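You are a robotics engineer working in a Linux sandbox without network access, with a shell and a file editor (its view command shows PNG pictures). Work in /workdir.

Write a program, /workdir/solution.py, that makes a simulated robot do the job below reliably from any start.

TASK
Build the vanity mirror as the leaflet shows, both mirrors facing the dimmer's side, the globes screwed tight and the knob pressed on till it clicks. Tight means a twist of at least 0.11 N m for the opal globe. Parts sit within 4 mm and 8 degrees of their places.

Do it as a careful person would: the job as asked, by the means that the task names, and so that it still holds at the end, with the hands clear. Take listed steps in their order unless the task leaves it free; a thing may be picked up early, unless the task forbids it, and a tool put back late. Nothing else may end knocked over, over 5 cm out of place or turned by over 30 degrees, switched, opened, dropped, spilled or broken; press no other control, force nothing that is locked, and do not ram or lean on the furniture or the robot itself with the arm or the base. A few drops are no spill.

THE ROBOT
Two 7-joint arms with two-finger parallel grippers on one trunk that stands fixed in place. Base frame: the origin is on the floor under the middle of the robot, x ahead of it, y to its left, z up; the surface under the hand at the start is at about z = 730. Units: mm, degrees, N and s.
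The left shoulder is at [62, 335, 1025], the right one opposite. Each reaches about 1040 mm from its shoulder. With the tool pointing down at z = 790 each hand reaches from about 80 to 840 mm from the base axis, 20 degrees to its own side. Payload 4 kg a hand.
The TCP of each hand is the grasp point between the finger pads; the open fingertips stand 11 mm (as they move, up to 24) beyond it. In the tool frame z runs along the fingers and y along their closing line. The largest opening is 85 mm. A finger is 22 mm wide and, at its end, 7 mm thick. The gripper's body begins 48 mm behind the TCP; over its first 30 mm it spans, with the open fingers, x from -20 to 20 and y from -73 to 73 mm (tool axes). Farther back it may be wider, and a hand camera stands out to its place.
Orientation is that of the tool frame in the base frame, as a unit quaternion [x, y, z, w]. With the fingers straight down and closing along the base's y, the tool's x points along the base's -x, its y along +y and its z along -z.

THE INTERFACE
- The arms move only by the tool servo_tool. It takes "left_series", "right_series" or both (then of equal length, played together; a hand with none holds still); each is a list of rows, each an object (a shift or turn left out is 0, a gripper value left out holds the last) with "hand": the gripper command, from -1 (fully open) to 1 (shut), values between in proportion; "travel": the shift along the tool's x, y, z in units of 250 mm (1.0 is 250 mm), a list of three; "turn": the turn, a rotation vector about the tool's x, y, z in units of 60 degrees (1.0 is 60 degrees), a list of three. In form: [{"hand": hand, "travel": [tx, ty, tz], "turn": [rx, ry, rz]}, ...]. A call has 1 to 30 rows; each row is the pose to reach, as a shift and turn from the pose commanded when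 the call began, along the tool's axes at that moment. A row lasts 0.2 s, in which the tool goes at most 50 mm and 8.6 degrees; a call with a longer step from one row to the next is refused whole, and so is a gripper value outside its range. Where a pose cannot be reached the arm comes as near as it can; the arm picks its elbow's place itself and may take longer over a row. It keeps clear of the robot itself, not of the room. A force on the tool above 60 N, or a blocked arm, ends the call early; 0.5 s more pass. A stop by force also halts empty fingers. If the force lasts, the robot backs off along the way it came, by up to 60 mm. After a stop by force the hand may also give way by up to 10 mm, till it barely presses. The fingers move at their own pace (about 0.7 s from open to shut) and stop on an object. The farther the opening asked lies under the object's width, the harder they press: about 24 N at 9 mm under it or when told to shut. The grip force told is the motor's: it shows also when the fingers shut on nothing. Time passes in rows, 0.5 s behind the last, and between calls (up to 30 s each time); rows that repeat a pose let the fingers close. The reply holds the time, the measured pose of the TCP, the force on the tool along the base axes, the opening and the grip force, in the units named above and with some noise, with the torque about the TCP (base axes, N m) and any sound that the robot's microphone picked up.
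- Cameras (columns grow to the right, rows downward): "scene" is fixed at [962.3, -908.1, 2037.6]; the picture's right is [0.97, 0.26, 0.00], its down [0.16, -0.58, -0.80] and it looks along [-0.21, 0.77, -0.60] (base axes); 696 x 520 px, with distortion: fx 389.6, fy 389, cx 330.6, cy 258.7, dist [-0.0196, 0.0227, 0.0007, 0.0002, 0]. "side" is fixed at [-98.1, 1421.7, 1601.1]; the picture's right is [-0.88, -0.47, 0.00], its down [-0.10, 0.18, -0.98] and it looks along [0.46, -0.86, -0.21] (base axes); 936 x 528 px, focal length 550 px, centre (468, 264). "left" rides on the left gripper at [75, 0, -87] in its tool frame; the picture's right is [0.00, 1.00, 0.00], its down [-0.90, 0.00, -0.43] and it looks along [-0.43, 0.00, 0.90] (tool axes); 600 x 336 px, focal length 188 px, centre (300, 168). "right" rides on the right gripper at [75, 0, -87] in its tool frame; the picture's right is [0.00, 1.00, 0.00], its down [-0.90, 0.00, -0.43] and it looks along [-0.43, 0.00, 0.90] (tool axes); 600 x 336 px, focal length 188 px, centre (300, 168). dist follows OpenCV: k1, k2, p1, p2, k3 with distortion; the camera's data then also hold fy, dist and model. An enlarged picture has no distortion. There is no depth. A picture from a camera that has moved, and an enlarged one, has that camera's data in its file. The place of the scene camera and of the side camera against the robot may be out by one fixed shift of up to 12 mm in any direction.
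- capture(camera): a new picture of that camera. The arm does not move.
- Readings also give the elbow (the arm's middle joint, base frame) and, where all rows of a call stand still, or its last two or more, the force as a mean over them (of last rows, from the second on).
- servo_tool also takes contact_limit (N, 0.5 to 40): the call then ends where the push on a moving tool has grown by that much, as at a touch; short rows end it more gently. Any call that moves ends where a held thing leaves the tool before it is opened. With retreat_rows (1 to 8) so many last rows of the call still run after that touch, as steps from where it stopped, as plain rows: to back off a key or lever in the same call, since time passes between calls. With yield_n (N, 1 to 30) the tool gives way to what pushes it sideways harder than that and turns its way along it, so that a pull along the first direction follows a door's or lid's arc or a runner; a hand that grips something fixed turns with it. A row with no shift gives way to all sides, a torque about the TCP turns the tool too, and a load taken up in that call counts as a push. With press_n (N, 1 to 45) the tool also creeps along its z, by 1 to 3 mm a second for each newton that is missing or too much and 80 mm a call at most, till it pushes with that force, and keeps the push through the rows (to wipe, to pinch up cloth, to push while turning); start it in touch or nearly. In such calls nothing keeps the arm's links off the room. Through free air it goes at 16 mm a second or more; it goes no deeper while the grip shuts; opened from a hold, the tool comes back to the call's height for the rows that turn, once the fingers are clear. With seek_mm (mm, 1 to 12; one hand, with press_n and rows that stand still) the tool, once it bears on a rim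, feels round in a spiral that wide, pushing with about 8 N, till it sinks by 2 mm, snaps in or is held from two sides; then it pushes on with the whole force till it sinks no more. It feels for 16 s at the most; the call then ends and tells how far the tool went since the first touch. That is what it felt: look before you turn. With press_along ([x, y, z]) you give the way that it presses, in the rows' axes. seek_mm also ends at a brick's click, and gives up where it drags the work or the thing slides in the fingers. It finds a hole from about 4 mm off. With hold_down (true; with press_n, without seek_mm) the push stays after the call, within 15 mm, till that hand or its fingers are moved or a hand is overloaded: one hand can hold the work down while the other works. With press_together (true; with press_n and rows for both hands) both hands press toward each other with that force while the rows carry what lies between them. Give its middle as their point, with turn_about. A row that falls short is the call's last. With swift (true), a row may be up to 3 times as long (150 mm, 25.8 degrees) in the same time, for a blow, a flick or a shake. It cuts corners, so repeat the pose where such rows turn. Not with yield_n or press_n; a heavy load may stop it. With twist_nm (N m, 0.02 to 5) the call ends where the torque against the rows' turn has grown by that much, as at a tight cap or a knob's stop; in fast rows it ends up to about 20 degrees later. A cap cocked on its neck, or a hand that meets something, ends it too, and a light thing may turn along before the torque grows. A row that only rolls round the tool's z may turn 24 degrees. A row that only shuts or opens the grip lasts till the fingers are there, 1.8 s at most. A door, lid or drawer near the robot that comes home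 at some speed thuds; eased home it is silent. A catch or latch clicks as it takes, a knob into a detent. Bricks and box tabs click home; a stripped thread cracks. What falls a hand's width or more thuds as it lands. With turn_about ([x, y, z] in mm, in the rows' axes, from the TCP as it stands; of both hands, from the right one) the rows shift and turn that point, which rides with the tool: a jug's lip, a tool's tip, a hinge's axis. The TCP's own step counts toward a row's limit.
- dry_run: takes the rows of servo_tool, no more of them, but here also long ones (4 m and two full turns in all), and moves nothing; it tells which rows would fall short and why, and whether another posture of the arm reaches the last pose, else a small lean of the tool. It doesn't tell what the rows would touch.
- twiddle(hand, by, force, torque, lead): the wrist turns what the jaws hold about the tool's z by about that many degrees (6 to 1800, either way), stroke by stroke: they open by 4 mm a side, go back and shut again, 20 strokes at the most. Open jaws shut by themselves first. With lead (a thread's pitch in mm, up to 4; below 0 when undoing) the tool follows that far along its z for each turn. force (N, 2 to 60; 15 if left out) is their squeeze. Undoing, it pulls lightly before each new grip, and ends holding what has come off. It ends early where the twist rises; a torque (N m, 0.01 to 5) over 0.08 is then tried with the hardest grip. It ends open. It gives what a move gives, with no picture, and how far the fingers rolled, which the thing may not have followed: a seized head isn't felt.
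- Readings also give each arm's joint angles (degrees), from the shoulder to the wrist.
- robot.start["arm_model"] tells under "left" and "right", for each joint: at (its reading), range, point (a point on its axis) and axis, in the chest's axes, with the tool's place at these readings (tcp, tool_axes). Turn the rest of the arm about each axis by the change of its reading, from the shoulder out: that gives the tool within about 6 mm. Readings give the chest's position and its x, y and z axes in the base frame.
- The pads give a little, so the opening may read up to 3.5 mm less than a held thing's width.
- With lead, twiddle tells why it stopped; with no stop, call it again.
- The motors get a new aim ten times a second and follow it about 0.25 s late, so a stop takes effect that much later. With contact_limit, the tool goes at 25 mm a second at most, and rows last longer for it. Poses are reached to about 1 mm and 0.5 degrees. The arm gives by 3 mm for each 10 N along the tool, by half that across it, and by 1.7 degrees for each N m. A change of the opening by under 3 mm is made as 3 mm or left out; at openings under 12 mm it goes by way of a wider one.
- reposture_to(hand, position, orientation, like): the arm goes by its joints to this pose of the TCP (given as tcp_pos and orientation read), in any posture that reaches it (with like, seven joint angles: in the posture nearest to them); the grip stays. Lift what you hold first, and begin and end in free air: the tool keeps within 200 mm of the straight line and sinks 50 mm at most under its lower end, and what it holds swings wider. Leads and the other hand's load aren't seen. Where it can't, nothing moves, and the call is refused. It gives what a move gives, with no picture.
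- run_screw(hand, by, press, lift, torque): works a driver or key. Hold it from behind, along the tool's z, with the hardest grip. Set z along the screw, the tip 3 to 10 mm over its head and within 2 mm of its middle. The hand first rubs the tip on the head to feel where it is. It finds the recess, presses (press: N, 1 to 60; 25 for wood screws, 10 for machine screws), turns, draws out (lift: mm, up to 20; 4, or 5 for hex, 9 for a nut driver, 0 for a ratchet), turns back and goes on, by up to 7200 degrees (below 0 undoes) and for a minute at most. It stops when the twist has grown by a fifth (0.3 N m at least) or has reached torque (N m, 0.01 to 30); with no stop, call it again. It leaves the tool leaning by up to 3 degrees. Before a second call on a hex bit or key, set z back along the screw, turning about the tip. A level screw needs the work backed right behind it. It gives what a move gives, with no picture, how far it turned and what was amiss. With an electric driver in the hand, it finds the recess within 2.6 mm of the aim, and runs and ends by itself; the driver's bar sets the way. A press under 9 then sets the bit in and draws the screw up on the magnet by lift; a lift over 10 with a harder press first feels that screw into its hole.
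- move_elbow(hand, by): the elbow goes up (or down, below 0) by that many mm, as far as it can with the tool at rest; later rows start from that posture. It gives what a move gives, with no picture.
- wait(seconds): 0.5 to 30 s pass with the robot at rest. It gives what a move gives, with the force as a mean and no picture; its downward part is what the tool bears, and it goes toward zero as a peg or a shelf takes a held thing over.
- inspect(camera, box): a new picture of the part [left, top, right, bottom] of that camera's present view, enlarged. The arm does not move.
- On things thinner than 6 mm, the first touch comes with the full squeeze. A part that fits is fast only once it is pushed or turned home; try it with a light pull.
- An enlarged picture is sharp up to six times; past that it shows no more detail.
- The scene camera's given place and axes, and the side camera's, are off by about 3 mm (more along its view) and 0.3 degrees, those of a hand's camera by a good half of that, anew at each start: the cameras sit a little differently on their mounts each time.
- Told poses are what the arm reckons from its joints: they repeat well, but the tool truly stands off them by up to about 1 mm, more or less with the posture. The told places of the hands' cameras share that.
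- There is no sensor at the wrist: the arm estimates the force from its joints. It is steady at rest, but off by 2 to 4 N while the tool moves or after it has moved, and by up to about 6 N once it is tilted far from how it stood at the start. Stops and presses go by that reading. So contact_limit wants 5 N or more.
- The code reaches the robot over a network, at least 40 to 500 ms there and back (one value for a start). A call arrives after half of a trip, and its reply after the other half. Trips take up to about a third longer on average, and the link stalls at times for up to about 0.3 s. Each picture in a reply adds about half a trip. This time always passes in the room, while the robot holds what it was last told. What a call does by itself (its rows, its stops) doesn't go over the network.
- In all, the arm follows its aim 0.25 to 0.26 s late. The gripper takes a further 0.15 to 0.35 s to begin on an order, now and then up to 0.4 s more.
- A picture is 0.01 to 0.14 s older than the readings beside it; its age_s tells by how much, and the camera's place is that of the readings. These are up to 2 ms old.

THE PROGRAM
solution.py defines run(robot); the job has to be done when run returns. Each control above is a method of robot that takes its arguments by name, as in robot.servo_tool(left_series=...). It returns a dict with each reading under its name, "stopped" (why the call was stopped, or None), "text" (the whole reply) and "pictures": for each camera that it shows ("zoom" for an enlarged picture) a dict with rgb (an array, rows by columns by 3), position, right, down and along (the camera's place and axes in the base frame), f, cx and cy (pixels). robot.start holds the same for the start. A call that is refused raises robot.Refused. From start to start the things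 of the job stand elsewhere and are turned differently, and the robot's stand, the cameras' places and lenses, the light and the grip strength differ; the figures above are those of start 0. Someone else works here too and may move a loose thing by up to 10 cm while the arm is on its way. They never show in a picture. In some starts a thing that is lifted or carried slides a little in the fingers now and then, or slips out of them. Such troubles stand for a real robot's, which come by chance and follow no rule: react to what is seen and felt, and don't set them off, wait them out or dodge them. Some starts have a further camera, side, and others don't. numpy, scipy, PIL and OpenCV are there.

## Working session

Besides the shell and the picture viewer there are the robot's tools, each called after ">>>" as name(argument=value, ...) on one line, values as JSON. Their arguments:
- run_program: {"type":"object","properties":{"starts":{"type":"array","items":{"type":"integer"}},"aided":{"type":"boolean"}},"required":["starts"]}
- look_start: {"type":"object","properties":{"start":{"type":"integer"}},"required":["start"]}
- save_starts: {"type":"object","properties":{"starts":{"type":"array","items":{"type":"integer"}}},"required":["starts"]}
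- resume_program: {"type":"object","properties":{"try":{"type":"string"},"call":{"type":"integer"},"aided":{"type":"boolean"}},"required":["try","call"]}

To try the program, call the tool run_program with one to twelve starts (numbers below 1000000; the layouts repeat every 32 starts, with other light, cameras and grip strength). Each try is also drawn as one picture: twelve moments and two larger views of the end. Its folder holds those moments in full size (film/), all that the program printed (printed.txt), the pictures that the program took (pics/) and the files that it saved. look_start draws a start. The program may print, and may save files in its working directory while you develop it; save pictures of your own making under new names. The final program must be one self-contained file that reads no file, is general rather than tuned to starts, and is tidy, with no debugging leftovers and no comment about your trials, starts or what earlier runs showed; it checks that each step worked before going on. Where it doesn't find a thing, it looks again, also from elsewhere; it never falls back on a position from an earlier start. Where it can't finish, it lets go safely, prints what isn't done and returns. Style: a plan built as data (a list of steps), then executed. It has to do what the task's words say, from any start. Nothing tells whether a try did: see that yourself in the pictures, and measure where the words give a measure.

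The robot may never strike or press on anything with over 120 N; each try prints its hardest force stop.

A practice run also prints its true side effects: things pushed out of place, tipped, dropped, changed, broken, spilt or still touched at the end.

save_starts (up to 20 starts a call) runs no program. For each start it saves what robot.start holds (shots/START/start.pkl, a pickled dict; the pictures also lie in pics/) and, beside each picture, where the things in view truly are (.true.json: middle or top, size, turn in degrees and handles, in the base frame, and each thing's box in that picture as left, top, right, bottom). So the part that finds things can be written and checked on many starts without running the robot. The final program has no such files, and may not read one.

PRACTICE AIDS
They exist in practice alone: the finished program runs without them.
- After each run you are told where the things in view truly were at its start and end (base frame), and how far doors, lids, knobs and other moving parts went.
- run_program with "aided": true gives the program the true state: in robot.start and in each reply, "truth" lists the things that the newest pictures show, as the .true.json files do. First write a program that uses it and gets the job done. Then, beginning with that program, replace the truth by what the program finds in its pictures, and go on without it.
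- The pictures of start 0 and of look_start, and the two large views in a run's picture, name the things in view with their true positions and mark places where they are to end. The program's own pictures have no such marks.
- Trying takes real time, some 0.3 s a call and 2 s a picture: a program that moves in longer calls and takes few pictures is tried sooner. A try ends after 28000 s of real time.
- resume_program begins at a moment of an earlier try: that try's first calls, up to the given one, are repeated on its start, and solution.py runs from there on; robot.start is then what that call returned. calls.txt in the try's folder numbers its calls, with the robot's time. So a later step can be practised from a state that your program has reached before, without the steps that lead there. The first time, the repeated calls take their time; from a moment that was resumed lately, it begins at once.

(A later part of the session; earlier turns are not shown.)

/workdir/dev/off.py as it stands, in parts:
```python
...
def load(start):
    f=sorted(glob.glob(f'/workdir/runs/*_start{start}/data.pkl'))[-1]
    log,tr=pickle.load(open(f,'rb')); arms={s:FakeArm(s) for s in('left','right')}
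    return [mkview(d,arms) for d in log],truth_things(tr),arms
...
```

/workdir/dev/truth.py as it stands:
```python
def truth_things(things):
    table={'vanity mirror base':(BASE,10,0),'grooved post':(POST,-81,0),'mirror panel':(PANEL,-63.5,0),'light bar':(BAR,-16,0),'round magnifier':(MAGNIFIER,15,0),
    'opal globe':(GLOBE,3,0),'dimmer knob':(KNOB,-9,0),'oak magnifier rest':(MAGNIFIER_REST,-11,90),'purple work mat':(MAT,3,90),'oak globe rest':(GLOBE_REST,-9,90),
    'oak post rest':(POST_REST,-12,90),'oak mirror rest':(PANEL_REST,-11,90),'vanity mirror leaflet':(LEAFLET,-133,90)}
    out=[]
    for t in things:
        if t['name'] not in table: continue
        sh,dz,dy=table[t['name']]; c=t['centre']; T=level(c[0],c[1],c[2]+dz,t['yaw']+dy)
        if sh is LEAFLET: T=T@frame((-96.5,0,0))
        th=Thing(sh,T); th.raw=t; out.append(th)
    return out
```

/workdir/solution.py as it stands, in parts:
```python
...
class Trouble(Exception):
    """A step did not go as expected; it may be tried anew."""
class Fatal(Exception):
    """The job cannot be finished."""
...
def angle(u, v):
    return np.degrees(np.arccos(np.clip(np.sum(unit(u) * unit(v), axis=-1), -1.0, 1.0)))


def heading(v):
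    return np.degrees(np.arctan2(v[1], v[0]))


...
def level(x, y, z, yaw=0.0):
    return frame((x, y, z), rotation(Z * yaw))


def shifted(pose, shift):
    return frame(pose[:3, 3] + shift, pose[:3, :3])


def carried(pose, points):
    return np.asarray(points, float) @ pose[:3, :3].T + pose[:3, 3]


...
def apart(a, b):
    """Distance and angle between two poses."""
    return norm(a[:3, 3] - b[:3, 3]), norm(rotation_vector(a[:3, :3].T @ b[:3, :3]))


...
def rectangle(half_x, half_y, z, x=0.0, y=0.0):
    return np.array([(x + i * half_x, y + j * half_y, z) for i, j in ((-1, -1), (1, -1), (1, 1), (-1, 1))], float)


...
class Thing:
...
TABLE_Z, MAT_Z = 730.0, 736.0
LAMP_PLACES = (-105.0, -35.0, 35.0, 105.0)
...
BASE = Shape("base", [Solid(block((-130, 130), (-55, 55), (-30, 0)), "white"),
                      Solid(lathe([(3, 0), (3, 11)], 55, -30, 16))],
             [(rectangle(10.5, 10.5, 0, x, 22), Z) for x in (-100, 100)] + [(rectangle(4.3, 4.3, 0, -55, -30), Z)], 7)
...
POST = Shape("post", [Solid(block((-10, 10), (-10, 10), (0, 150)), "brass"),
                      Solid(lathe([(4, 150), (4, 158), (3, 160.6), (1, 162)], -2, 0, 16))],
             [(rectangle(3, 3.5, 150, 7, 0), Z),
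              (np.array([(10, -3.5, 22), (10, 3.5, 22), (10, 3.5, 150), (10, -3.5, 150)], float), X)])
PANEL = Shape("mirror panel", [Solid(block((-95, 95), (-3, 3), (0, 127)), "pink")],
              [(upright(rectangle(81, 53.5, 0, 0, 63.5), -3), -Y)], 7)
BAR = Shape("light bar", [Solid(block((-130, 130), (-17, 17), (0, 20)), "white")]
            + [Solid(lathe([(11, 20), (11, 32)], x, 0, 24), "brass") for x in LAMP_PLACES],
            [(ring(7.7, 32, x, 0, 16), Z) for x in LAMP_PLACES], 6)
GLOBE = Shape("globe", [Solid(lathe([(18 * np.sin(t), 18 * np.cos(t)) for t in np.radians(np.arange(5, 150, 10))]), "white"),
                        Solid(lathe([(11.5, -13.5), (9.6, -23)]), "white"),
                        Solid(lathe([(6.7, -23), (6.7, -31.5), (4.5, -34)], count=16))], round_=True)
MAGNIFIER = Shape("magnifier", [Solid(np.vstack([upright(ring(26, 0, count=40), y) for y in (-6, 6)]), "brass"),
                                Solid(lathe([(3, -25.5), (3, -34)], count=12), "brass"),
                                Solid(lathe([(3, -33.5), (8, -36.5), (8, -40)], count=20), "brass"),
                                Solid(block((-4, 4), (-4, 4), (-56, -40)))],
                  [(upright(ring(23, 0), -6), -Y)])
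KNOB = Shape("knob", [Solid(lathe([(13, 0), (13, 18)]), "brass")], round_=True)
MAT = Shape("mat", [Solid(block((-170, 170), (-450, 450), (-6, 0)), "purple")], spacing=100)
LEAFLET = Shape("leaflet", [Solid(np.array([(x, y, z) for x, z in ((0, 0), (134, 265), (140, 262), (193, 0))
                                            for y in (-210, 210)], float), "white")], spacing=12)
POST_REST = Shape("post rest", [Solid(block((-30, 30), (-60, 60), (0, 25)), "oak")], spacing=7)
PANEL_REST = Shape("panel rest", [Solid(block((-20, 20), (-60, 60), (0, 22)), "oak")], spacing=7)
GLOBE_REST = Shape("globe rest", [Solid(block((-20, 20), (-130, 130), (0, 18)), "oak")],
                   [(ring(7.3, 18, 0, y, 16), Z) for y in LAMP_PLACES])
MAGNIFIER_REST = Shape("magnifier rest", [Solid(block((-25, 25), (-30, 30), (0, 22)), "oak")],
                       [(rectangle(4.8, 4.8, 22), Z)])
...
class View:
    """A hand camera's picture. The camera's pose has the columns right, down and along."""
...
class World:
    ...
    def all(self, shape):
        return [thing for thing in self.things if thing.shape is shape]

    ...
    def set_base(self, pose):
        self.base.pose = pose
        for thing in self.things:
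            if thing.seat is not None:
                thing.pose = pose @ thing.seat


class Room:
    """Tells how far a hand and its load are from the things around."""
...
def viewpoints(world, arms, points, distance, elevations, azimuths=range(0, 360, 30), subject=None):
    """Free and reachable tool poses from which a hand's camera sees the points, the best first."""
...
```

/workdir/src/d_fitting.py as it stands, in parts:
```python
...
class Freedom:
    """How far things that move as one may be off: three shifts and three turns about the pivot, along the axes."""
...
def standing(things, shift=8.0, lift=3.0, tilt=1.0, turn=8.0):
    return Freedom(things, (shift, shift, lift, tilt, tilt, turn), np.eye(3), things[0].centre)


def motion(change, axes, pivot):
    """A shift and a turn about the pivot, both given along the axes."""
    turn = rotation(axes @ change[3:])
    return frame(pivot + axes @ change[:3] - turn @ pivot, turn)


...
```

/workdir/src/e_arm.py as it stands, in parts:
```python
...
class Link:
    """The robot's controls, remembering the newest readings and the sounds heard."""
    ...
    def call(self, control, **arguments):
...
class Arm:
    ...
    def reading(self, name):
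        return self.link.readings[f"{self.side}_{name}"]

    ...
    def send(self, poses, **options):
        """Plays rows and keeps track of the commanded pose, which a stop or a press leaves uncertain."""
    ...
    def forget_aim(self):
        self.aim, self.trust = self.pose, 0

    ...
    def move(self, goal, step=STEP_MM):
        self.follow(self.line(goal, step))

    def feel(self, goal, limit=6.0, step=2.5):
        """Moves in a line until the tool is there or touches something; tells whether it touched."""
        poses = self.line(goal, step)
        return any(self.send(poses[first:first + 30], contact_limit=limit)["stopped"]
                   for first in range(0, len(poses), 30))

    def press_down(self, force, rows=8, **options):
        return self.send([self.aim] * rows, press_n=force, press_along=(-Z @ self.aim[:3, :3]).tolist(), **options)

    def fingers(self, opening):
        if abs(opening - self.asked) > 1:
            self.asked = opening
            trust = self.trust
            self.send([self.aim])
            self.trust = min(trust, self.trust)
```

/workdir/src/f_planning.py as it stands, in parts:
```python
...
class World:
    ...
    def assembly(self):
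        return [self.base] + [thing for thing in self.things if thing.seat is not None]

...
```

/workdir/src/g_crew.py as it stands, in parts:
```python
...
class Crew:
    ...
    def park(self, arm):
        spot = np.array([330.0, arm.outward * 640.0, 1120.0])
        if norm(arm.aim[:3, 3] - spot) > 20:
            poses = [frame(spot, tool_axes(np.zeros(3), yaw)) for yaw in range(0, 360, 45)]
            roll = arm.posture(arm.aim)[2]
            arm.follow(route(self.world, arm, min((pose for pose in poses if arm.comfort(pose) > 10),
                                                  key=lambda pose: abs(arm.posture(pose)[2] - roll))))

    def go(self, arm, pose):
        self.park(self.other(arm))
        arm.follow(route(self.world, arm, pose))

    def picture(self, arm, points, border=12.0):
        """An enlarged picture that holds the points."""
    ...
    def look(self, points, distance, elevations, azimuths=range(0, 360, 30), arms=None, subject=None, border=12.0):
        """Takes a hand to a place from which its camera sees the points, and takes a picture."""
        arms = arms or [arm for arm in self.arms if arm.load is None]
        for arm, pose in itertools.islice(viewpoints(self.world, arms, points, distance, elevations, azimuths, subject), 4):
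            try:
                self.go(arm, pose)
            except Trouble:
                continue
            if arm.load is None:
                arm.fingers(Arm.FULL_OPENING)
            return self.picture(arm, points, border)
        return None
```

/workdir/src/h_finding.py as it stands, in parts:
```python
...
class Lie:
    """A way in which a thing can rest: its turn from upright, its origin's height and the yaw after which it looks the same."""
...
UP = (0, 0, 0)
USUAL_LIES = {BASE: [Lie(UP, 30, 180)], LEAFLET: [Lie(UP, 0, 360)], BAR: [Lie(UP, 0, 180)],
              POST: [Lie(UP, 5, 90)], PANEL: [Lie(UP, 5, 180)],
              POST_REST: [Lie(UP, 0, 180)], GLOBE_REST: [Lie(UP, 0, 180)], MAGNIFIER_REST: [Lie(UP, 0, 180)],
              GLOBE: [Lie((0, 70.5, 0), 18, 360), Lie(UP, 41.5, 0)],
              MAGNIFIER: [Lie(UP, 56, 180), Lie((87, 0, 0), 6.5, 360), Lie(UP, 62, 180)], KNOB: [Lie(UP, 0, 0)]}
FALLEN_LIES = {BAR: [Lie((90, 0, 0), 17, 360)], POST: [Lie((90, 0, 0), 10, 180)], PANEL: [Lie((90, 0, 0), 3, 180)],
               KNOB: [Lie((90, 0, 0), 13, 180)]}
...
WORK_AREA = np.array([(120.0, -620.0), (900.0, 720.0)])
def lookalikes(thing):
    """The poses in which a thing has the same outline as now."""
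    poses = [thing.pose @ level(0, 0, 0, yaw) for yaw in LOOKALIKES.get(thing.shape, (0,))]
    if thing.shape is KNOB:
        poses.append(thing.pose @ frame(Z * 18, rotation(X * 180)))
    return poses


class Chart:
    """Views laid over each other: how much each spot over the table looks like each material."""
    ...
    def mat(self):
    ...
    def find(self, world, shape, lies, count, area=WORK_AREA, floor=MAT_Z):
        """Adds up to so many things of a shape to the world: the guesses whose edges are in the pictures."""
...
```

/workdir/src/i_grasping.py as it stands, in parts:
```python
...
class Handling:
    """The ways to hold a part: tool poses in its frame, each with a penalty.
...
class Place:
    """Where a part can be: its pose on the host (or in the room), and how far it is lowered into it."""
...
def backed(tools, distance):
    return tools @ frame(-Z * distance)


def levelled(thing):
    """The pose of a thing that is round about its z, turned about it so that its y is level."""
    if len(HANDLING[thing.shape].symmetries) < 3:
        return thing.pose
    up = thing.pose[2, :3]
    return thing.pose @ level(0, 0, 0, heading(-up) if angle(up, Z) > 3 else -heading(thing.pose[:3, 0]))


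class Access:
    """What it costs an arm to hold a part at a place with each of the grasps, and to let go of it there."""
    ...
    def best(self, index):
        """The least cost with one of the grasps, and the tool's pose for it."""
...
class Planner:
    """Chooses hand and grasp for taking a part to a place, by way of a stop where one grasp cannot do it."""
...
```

```bash
cd /workdir && python - <<'E'
s=open('src/h_finding.py').read()
s=s.replace("LEAFLET: [Lie(UP, 0, 360)]","LEAFLET: [Lie(UP, TABLE_Z - MAT_Z, 360)]")
open('src/h_finding.py','w').write(s)
s=open('src/g_crew.py').read()
s=s.replace('''        for arm, pose in itertools.islice(viewpoints(self.world, arms, points, distance, elevations, azimuths, subject), 4):
''','''        choices = itertools.chain(viewpoints(self.world, arms, points, distance, elevations, azimuths, subject),
                                  viewpoints(self.world, arms, points, 1.3 * distance, (60, 45, 35), subject=subject))
        for arm, pose in itertools.islice(choices, 5):
''').replace('''            return self.picture(arm, points, border)
        return None
''','''            return self.picture(arm, points, border)
        raise Trouble("no camera could be brought to the spot")
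''')
open('src/g_crew.py','w').write(s)
E
cat > src/j_watch.py <<'E'


# ---------------------------------------------------------------- keeping track of the things

STOCK = {BASE: 1, LEAFLET: 1, BAR: 1, POST: 2, PANEL: 1, POST_REST: 1, GLOBE_REST: 1, MAGNIFIER_REST: 1,
         GLOBE: 4, MAGNIFIER: 1, KNOB: 1}
GOOD_FIT = 0.5


def outline(thing):
    return carried(thing.pose, thing.shape.corners)


class Watch(Crew):
    """Finds the things, and finds them again when they are no longer where they were."""

    def __init__(self, robot):
        super().__init__(robot)
        self.surveys = 0

    def survey(self):
        """Pictures of the whole work area; each survey takes them from other places than the last."""
        elevations = ((83, 70, 60), (65, 75, 55))[self.surveys % 2]
        azimuths = ((0, 180), (30, 330, 150, 210), (60, 300, 120, 240))[self.surveys % 3]
        self.surveys += 1
        return Chart([self.look(rectangle(140, 250, MAT_Z + 15, x, y), 430, elevations, azimuths)
                      for y in (-300, 30, 360) for x in (330, 490, 650)])

    def missing(self, shape):
        return STOCK[shape] - len(self.world.all(shape))

    def take_stock(self):
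        world, chart = self.world, self.survey()
        world.mat = world.mat or chart.mat()
        if world.mat is None:
            raise Trouble("the mat was not found")
        on_mat = carried(world.mat.pose, rectangle(140, 420, 0))[:, :2]
        for shape in STOCK:
            if self.missing(shape):
                area = (on_mat.min(axis=0), on_mat.max(axis=0)) if shape.solids[0].tone == "oak" else WORK_AREA
                chart.find(world, shape, USUAL_LIES[shape], self.missing(shape), area)
        absent = [shape.name for shape in (BASE, LEAFLET, *HANDLING) if self.missing(shape)]
        if absent and (self.surveys < 3 or self.missing(BASE)):
            raise Trouble("not found: " + ", ".join(absent))
        world.base = world.all(BASE)[0]
        for panel in world.all(PANEL):
            world.things.append(Thing(PANEL_REST, panel.pose @ level(0, 0, -5, 90)))
        self.views = chart.views

    def calibrate(self):
        """Finds how the cameras sit on the hands, from views of the base from all sides."""
        world, base, views = self.world, self.world.base, []
        for arm, (azimuth, elevation) in itertools.product(self.arms, ((0, 80), (90, 55), (180, 80), (270, 55))):
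            for _, pose in itertools.islice(viewpoints(world, [arm], outline(base), 280, (elevation, 68, 45),
                                                       (azimuth, azimuth - 30, azimuth + 30), base), 1):
                self.go(arm, pose)
                views.append(self.picture(arm, outline(base)))
        result = best_fit(views, base, lookalikes(base), lambda: standing([base], 8, 2, 0.2), world.things, 7)
        if result.quality < GOOD_FIT:
            self.search(base)
            raise Trouble("the base was not where it had been")
        marks = [base] + world.all(GLOBE_REST) + world.all(MAGNIFIER_REST) + world.all(POST_REST)
        fit(views + self.views, [standing([thing], 8, 2, 0.2) for thing in marks], world.things, 4, calibrate=True)
        for thing in [world.mat] + [thing for thing in world.things if thing not in marks]:
            fit(self.views, [standing([thing], 4, 2, 3 if thing.shape in HANDLING else 0.2, 5)], world.things, 4)

    def examine(self, thing):
        """Measures a thing from above and from its broad side; tells whether it is there."""
        points, distance, others = outline(thing), 170 + 0.7 * thing.shape.radius, self.world.things
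        broadside = heading((levelled(thing) if thing.shape in HANDLING else thing.pose)[:3, 1])
        views = [self.look(points, distance, (80, 65, 55), subject=thing)]
        azimuths = [broadside + turn for turn in (0, 30, 150, 180, 210, 330)]
        views.append(self.look(points, distance, (50, 60, 40), azimuths, subject=thing))
        starts = [motion(np.array([0, 0, 0, 0, 0, turn]), np.eye(3), thing.centre) @ thing.pose for turn in (0, -20, 20)]
        best_fit(views, thing, starts, lambda: standing([thing], 8, 4, 6, 12), others, 8)
        return best_fit(views, thing, lookalikes(thing), lambda: standing([thing], 2, 2, 3, 3), others, 2).quality > GOOD_FIT

    def search(self, thing):
        """Looks for a thing that has left its place: close by from two sides, then all over the table."""
        world, shape, spot = self.world, thing.shape, thing.centre
        members = world.assembly() if thing is world.base else [thing]
        world.things = [other for other in world.things if other not in members]
        lies = USUAL_LIES[shape] + FALLEN_LIES.get(shape, [])
        try:
            for attempt in range(4):
                if attempt < 2:
                    near = rectangle(150, 150, MAT_Z + 15, *spot[:2])
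                    chart = Chart([self.look(near, 430, (83, 70, 60), range(azimuth, azimuth + 360, 180))
                                   for azimuth in (45 * attempt, 45 * attempt + 90)])
                else:
                    chart = self.survey()
                for floor in (MAT_Z, world.base.pose[2, 3]):
                    for found in chart.find(world, shape, lies, 1, floor=floor):
                        if self.examine(found):
                            thing.pose = found.pose
                            return world.things.remove(found)
                        world.things.remove(found)
        finally:
            world.things += members
            world.set_base(world.base.pose)
        raise Fatal(f"the {shape.name} was not found")

    def locate(self, thing):
        before = thing.pose
        if not self.examine(thing):
            thing.pose = before
            self.search(thing)

    def locate_base(self):
        world, before = self.world, self.world.base.pose
        view = self.look(outline(world.base), 330, (65, 55, 75), subject=world.base)
        if fit([view], [standing(world.assembly(), 3, 0.5, 0.1, 2)], world.things, 5)[0].quality < GOOD_FIT:
            world.set_base(before)
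            self.search(world.base)
E
cat > src/k_job.py <<'E'


# ---------------------------------------------------------------- the work

class Job(Watch):

    def hosts(self, place):
        return self.world.assembly() if place.host is self.world.base else [place.host] if place.host else []

    def pick_up(self, part, transfer):
        arm, handling, before = transfer.arm, HANDLING[part.shape], part.pose
        self.go(arm, backed(transfer.tool, STAND_OFF))
        arm.fingers(handling.opening)
        result = fit([self.picture(arm, outline(part))], [standing([part], 1.5, 0.4, 0.5, 2)], self.world.things, 3)[0]
        if result.quality < GOOD_FIT or apart(before, part.pose)[0] > 5:
            part.pose = before
            raise Trouble(f"the {part.shape.name} is no longer where it was")
        tool = part.pose @ inv(before) @ transfer.tool
        arm.move(backed(tool, STAND_OFF - 10))
        if arm.feel(tool, 8, 5) and apart(arm.pose, tool)[0] > 2:
            raise Trouble(f"the hand met something on its way to the {part.shape.name}")
        arm.fingers(max(handling.width - 12, 0))
        if abs(arm.opening - handling.width + 1) > 3.5:
            raise Trouble(f"the fingers did not close on the {part.shape.name}")
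        arm.load, arm.in_hand, part.seat = part, inv(transfer.grasp), None
        arm.move(shifted(arm.aim, Z * 32), 6)

    def sight(self, arm, place):
        """Measures the part in the fingers and what it goes into, in the same pictures."""
        part, hosts, others = arm.load, self.hosts(place), self.world.things
        handling = HANDLING[part.shape]
        part.pose = held = arm.pose @ arm.in_hand
        views = [self.picture(arm, np.vstack([outline(part), carried(place.pose, part.shape.corners)]))]
        views += [self.picture(arm, np.vstack([outline(host) for host in hosts]))] if hosts else []
        axes, pivot = arm.pose[:3, :3], carried(held, handling.point)

        def gripped():
            return Freedom([part], (2.0, 0.7, 2.0, 0.7, 3.0, 0.7), axes, pivot)

        result = fit(views, [gripped()], others, 3)[0]
        if result.quality < 0.65 or apart(held, part.pose)[0] > 2:
            slides = [motion(np.array([0, 0, slide, 0, turn, 0]), axes, pivot) @ held
                      for slide in (0, 6, 12) for turn in (0, -6, 6, -14, 14)]
            result = best_fit(views[:1], part, slides, gripped, others, 5)
        if result.quality < 0.4:
            raise Trouble(f"the {part.shape.name} is not seen in the fingers")
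        if hosts:
            if fit(views, [gripped(), standing(hosts, 3, 1, 0.3, 1.5)], others, 4)[1].quality < 0.4:
                raise Trouble(f"the {hosts[0].shape.name} is no longer where it was")
        arm.in_hand = inv(arm.pose) @ part.pose

    def tool_at(self, arm, place):
        """The tool's pose with the held part at the place, and the place as the part will be turned in it."""
        access = Access(Room(self.world, [arm.load]), arm, HANDLING[arm.load.shape], place, inv(arm.in_hand)[None])
        tool = access.best(0)[1]
        if tool is None:
            raise Trouble(f"the {arm.load.shape.name} cannot be put there as it sits in the fingers")
        return Place(place.host, place.offset @ inv(place.pose) @ tool @ arm.in_hand, place.depth)

    def lower(self, arm, place):
        """Lowers the held part into its place, feeling round for the way in where it meets a rim."""
        tool = place.pose @ inv(arm.in_hand)
        arm.move(shifted(tool, Z * (place.depth + 4)), 4)
        for _ in range(3):
            arm.feel(shifted(arm.aim, Z * (tool[2, 3] - 1 - arm.aim[2, 3])))
            if arm.pose[2, 3] - tool[2, 3] < 3 or not place.depth:
                return
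            arm.press_down(8, 3, seek_mm=3)
            arm.relieve()

    def let_go(self, arm):
        part = arm.load
        part.pose = arm.pose @ arm.in_hand
        arm.load = None
        arm.fingers(HANDLING[part.shape].opening)
        arm.move(backed(arm.aim, STAND_OFF), 10)

    def put_down(self, arm, place):
        part = arm.load
        place = self.tool_at(arm, place)
        self.go(arm, shifted(place.pose @ inv(arm.in_hand), Z * (place.depth + 35)))
        self.sight(arm, place)
        for _ in range(3):
            arm.move(shifted(place.pose @ inv(arm.in_hand), Z * (place.depth + 7)), 8)
            self.sight(arm, place)
            self.lower(arm, place)
            self.sight(arm, place)
            if norm(part.centre - carried(place.pose, part.shape.centre)) < 3.5:
                return self.let_go(arm)
            arm.move(shifted(arm.aim, Z * (place.pose[2, 3] + place.depth + 7 - part.pose[2, 3])), 5)
        raise Trouble(f"the {part.shape.name} did not go in")

    def check_seat(self, part, seat, view):
        """Measures a part against the base and takes it as built in if it is at its seat."""
        world = self.world
        part.seat, part.pose = None, world.base.pose @ seat
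        result = fit([view], [Freedom([part], (2, 2, 1, 1, 1, 3), np.eye(3), part.pose[:3, 3]),
                              standing(world.assembly(), 1, 0.5, 0.2, 0.5)], world.things, 3)[0]
        distance, turn = apart(part.pose, world.base.pose @ seat)
        if result.quality < GOOD_FIT or distance > 3.5 or turn > 6:
            raise Trouble(f"the {part.shape.name} is not seen at its place")
        part.seat = inv(world.base.pose) @ part.pose

    def build_in(self, shape, seat, depth):
        """Takes a loose part of the shape to its seat on the base."""
        world = self.world
        place = Place(world.base, seat, depth)
        self.locate_base()
        loose = [thing for thing in world.all(shape) if thing.seat is None]
        if not loose:
            raise Fatal(f"no {shape.name} was found")
        part = min(loose, key=lambda thing: Planner(world, self.arms, thing).plan(place).cost) if len(loose) > 1 else loose[0]
        for _ in range(4):
            self.locate(part)
            transfer = Planner(world, self.arms, part).plan(place)
            if transfer.arm is None:
                raise Trouble(f"no grasp takes the {shape.name} to its place")
            self.pick_up(part, transfer)
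            self.put_down(transfer.arm, transfer.place)
            if transfer.place is place:
                view = self.picture(transfer.arm, np.vstack([outline(part), outline(world.base)]))
                nearest = min(seat @ HANDLING[shape].symmetries, key=lambda pose: apart(world.base.pose @ pose, part.pose)[1])
                return self.check_seat(part, nearest, view)
        raise Trouble(f"the {shape.name} got no nearer to its place")

    def seated(self, seat):
        return min(self.world.assembly()[1:], key=lambda thing: apart(thing.seat, seat)[0])

    def reach_for(self, part, handling):
        """Brings a hand to stand off from a built-in part; returns the arm and the tool's pose at the part."""
        place = Place(None, part.pose)
        room = Room(self.world, [part])
        choices = [(access.best(index)[0] + penalty, arm, access.best(index)[1]) for arm in self.arms
                   for access in [Access(room, arm, handling, place, handling.grasps)]
                   for index, penalty in enumerate(handling.penalties)]
        cost, arm, tool = min(choices, key=lambda choice: choice[0])
        if tool is None:
            raise Trouble(f"no hand gets at the {part.shape.name}")
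        grasp = inv(part.pose) @ tool
        self.go(arm, backed(tool, STAND_OFF))
        arm.fingers(handling.opening)
        view = self.picture(arm, np.vstack([outline(part), outline(self.world.base)]))
        if fit([view], [standing(self.world.assembly(), 2, 0.7, 0.3, 1)], self.world.things, 4)[0].quality < GOOD_FIT:
            raise Trouble("the base is no longer where it was")
        return arm, part.pose @ grasp

    def screw_tight(self, seat):
        globe = self.seated(seat)
        arm, tool = self.reach_for(globe, TWISTING)
        arm.move(backed(tool, 35), 12)
        arm.feel(tool, 8, 5)
        for _ in range(4):
            reply = arm.twiddle(720, lead=THREAD_PITCH, torque=TIGHTENING_NM, force=15)
            if "torque asked for" in str(reply["stopped"]) + reply["text"]:
                break
        arm.fingers(TWISTING.opening + 6)
        arm.move(backed(arm.aim, STAND_OFF), 10)
        self.check_seat(globe, seat @ level(0, 0, 0, heading((inv(seat) @ globe.seat)[:3, 0])),
                        self.picture(arm, np.vstack([outline(globe), outline(self.world.base)])))

    def press_home(self, seat):
        knob = self.seated(seat)
        arm, tool = self.reach_for(knob, PRESSING)
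        arm.fingers(0.0)
        arm.move(shifted(tool, Z * 12), 10)
        arm.feel(shifted(tool, -Z * 4))
        heard = len(self.link.sounds)
        arm.press_down(25)
        arm.move(shifted(arm.aim, Z * 20), 10)
        arm.move(backed(arm.aim, STAND_OFF), 15)
        if not self.link.sounds[heard:]:
            raise Trouble("the knob did not click")

    def clear_hands(self):
        for arm in self.arms:
            self.park(arm)

    def recover(self):
        raise Fatal("no recovery yet")


THREAD_PITCH, TIGHTENING_NM = 2.0, 0.18
TWISTING = Handling(GLOBE, 36.0, (0, 0, 0), (Y,), (0,), ((0, 14),), ALL_ROUND)
PRESSING = Handling(KNOB, 0.0, (0, 0, 18), (Y,), (10, 17, 25, 35), ((9, 0),), ALL_ROUND)


# ---------------------------------------------------------------- the plan

@dataclass
class Step:
    title: str
    action: object
    arguments: tuple = ()


def make_plan():
    """The leaflet's steps; seats are poses in the base's frame, each with the depth that the part goes in."""
    knob = level(55, -30, 0)
    plan = [Step("find the parts", Job.take_stock),
            Step("measure the base", Job.calibrate),
            Step("stand the first post in the base", Job.build_in, (POST, level(-100, 22, -22, 0), 22)),
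            Step("stand the second post in the base", Job.build_in, (POST, level(100, 22, -22, 180), 22)),
            Step("slide the mirror panel between the posts", Job.build_in, (PANEL, level(0, 22, 0), 140)),
            Step("lay the light bar on the posts", Job.build_in, (BAR, level(0, 22, 128), 12))]
    for number, x in enumerate(LAMP_PLACES, 1):
        plan += [Step(f"set globe {number} in its socket", Job.build_in, (GLOBE, level(x, 22, 189), 8)),
                 Step(f"screw globe {number} tight", Job.screw_tight, (level(x, 22, 183),))]
    return plan + [Step("stand the magnifier in the base", Job.build_in, (MAGNIFIER, level(-55, -30, 40), 16)),
                   Step("set the knob on its shaft", Job.build_in, (KNOB, shifted(knob, 2 * Z), 9)),
                   Step("press the knob on till it clicks", Job.press_home, (knob,))]


def run(robot):
    job, plan = Job(robot), make_plan()
    for number, step in enumerate(plan):
        for _ in range(3):
            try:
                step.action(job, *step.arguments)
                print("done:", step.title)
                break
            except Trouble as trouble:
                print(f"{step.title}: {trouble}")
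                if any(arm.load for arm in job.arms):
                    return
        else:
            return
    job.clear_hands()
E
python - <<'E'
s=open('/workdir/src/e_arm.py').read()
s=s.replace('''    def fingers(self, opening):''','''    def relieve(self):
        """Takes the push off after a press, which leaves the commanded pose deeper than the tool."""
        height = self.pose[2, 3]
        for _ in range(8):
            force = self.reading("contact_force")[2]
            if force < 4 or self.pose[2, 3] > height + 1:
                break
            self.send([shifted(self.aim, Z * min(force / 3, 6))])
        self.forget_aim()

    def twiddle(self, by, **options):
        reply = self.link.call("twiddle", hand=self.side, by=by, **options)
        self.asked = self.opening
        self.forget_aim()
        return reply

    def fingers(self, opening):''')
open('/workdir/src/e_arm.py','w').write(s)
E
cat > dev/debug.py <<'E'


# ================= DEV ONLY =================
import pickle as _pk, time as _tm, traceback as _tb, os as _os
_LOG=open('debug.txt','w'); _VIEWS=[]; _FITS=[]; _J=[None]; _TRUTH=[None]
def _p(*a):
    t=_J[0].link.readings.get('time_s',0) if _J[0] else 0
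    print(f'[{t:6.1f}]',*a,file=_LOG,flush=True)
def _ps(T): return f'{np.round(T[:3,3],1)} yaw {heading(T[:3,0]):.1f} tilt {angle(T[:3,2],Z):.1f}'
def _fs(f): return f'seen {f.seen:.0f} e {f.edges:.2f} c {f.colour:.2f} m {f.marks:.2f} q {f.quality:.2f}'
_NAMES={'vanity mirror base':BASE,'grooved post':POST,'mirror panel':PANEL,'light bar':BAR,'round magnifier':MAGNIFIER,'opal globe':GLOBE,'dimmer knob':KNOB,
 'oak magnifier rest':MAGNIFIER_REST,'oak globe rest':GLOBE_REST,'oak post rest':POST_REST,'oak mirror rest':PANEL_REST,'vanity mirror leaflet':LEAFLET,'purple work mat':MAT}
def _terr(th):
    if not _TRUTH[0]: return ''
    c=[t for t in _TRUTH[0] if _NAMES.get(t['name']) is th.shape]
    if not c: return ''
    t=min(c,key=lambda t:norm(th.centre-t['centre']))
    return f"TRUE d={np.round(th.centre-t['centre'],1)} yaw {t['yaw']} tilt {t['tilt']}"
_call0=Link.call
def _call(self,control,**a):
    r=_call0(self,control,**a); self.n=getattr(self,'n',0)+1
    if r.get('truth'): _TRUTH[0]=r['truth'] if isinstance(r['truth'],list) else r['truth']['things']
    o={k:v for k,v in a.items() if not k.endswith('series')}
    if control!='inspect' and (r.get('stopped') or r.get('heard') or control=='twiddle' or 'press_n' in a):
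        side='left' if 'left_series' in a or a.get('hand')=='left' else 'right'
        _p(f'  call {self.n}',control,o,'stopped:',r.get('stopped'),'heard:',r.get('heard'),'pos',r.get(side+'_tcp_pos'),'F',r.get(side+'_contact_force'),'w',r.get(side+'_gripper_width'),
           {k:v for k,v in r.items() if not k.startswith(('left','right','chest')) and k not in('text','pictures','truth','stopped','heard','time_s')})
    return r
Link.call=_call
_view0=View.__init__
def _view(self,picture,arm):
    _view0(self,picture,arm); self.k=len(_VIEWS)
    _VIEWS.append(dict(side=arm.side,tool=self.tool,opening=self.opening,rgb=self.rgb,f=self.f,middle=self.middle,on_tool=self.on_tool,truth=_TRUTH[0],n=arm.link.n))
View.__init__=_view
_fit0=fit; _DEPTH=[0]
def _state(things): return [(t.shape.name,t.pose.copy(),id(t)) for t in things]
def fit(views,freedoms,others=(),reach=6.0,calibrate=False):
    before=[_state(f.things) for f in freedoms]
    r=_fit0(views,freedoms,others,reach,calibrate)
    _FITS.append(dict(views=[v.k for v in views],before=before,after=[_state(f.things) for f in freedoms],others=_state(others),reach=reach,
        free=[(f.spreads,f.axes,f.pivot) for f in freedoms],mounts={a.side:a.mount for a in _J[0].arms}))
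    if not _DEPTH[0]:
        for f,x,b in zip(freedoms,r,before):
            t=f.things[0]; d=apart(b[0][1],t.pose)
            _p(f'    fit#{len(_FITS)-1} v{[v.k for v in views][:4]}',t.shape.name,_fs(x),_ps(t.pose),f'moved {d[0]:.1f}/{d[1]:.1f}',_terr(t))
    return r
_best0=best_fit
def best_fit(views,thing,poses,freedom,others,reach):
    _DEPTH[0]+=1; p0=thing.pose
    try: r=_best0(views,thing,poses,freedom,others,reach)
    finally: _DEPTH[0]-=1
    d=apart(p0,thing.pose)
    _p(f'    best#{len(_FITS)-len(poses)}+{len(poses)} v{[v.k for v in views][:4]}',thing.shape.name,_fs(r),_ps(thing.pose),f'moved {d[0]:.1f}/{d[1]:.1f}',_terr(thing))
    return r
_find0=Chart.find
def _find(self,world,shape,*a,**k):
    _DEPTH[0]+=1
    try: r=_find0(self,world,shape,*a,**k)
    finally: _DEPTH[0]-=1
    _p('    find',shape.name,[(_ps(t.pose),_terr(t)) for t in r]); return r
Chart.find=_find
_plan0=Planner.plan
def _plan(self,place):
    t0=_tm.process_time(); r=_plan0(self,place)
    _p('  plan',self.part.shape.name,np.round(self.part.centre),f'cost {r.cost:.1f} cpu {_tm.process_time()-t0:.1f}',*([r.arm.side,'direct' if r.place is place else 'STOP '+_ps(r.place.pose),
       'lean',round(angle(r.tool[:3,2],-Z)),'tilt',round(angle(r.grasp[:3,2],-Z))] if r.arm else []))
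    return r
Planner.plan=_plan
def _wrap(cls,name):
    f0=getattr(cls,name)
    def f(self,*a,**k):
        _J[0]=self
        _p(f'{name} (call {getattr(self.link,"n",0)})',*[x.shape.name if isinstance(x,Thing) else x.name if isinstance(x,Shape) else x.side if isinstance(x,Arm) else '' for x in a])
        try: return f0(self,*a,**k)
        except (Trouble,Fatal) as e: _p(f'!! {name}:',type(e).__name__,e); raise
    setattr(cls,name,f)
for _n in ('take_stock','calibrate','examine','search','locate_base','pick_up','sight','lower','let_go','put_down','check_seat','build_in','screw_tight','press_home','recover','set_aside'):
    if hasattr(Job,_n): _wrap(Job,_n)
_run0=run
def run(robot):
    import builtins
    t0=_tm.time(); tr=robot.start.get('truth'); _TRUTH[0]=tr if isinstance(tr,list) or tr is None else tr['things']
    try: _run0(robot)
    except Exception: _tb.print_exc(file=_LOG); print(_tb.format_exc()[-600:])
    _LOG.flush(); _pk.dump((_VIEWS,_FITS),open('data.pkl','wb'))
    print(f'real {_tm.time()-t0:.0f} cpu {_tm.process_time():.0f} views {len(_VIEWS)}')
E
cat > dev/build.sh <<'E'
#!/bin/bash
# build.sh [final]
cd /workdir
if [ "$1" = final ]; then cat src/*.py > solution.py; else cat src/*.py dev/debug.py "$@" > solution.py; fi
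python -m pyflakes solution.py 2>/dev/null | head; python -c "import ast;ast.parse(open('solution.py').read())"; wc -l solution.py
E
chmod +x dev/build.sh; dev/build.sh; export PYTHONPATH=$PYTHONPATH:/workdir/dev; python -c "
from off import *
print(len(TWISTING.grasps),len(PRESSING.grasps))"
```

```text
1668 solution.py
2 20
```

>>> run_program(starts=[0], aided=true)

```text
start 0: the program ran to its end; ended at 396 s after 201 calls; force stops 0; side effects: vanity globe2 is still touched; picture: runs/011_start0/film.png
truly, at the start (base frame, mm): vanity mirror base middle [510.0, 30.0, 756.0], turned 5.0 degrees; grooved post middle [411.0, 336.0, 822.0], turned -91.0 degrees; grooved post middle [410.0, 266.0, 822.0], turned 179.0 degrees; mirror panel middle [566.0, 349.0, 804.0], turned -91.0 degrees; light bar middle [684.0, -278.0, 751.0], turned 54.0 degrees; round magnifier middle [338.0, -305.0, 777.0], turned 100.0 degrees; opal globe middle [444.0, -284.0, 750.0], turned -165.0 degrees; opal globe middle [346.0, -89.0, 750.0], turned -143.0 degrees; opal globe middle [332.0, -172.0, 750.0], turned 169.0 degrees; opal globe middle [412.0, -360.0, 750.0], turned -67.0 degrees; dimmer knob middle [441.0, -105.0, 745.0], turned 76.0 degrees; oak magnifier rest middle [403.0, -248.0, 747.0], turned -91.0 degrees; purple work mat middle [492.0, 70.0, 733.0], turned -91.0 degrees; oak globe rest middle [513.0, -220.0, 745.0], turned -91.0 degrees; oak post rest middle [410.0, 301.0, 748.0], turned -91.0 degrees; vanity mirror leaflet middle [790.0, 69.0, 863.0], turned -89.0 degrees
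truly, at the end (base frame, mm): vanity mirror base middle [511.0, 30.0, 756.0], turned 5.0 degrees; grooved post middle [608.0, 61.0, 825.0], turned -175.0 degrees; grooved post middle [409.0, 43.0, 825.0], turned 5.0 degrees; mirror panel middle [509.0, 52.0, 829.0], turned 5.0 degrees; light bar middle [508.0, 53.0, 910.0], turned 5.0 degrees; round magnifier middle [338.0, -305.0, 777.0], turned 100.0 degrees; opal globe middle [444.0, -284.0, 750.0], turned -165.0 degrees; opal globe middle [410.0, 43.0, 948.0], turned -34.0 degrees; opal globe middle [332.0, -172.0, 750.0], turned 169.0 degrees; opal globe middle [412.0, -360.0, 750.0], turned -67.0 degrees; dimmer knob middle [441.0, -105.0, 745.0], turned 76.0 degrees; purple work mat middle [492.0, 70.0, 733.0], turned -91.0 degrees; oak post rest middle [410.0, 301.0, 748.0], turned -91.0 degrees; oak globe rest middle [513.0, -220.0, 745.0], turned -91.0 degrees; oak magnifier rest middle [403.0, -248.0, 747.0], turned -91.0 degrees; vanity mirror leaflet middle [790.0, 69.0, 863.0], turned -89.0 degrees
done: find the parts
done: measure the base
done: stand the first post in the base
done: stand the second post in the base
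done: slide the mirror panel between the posts
done: lay the light bar on the posts
set globe 1 in its socket: the globe is not seen in the fingers
real 190 cpu 19 views 75
```

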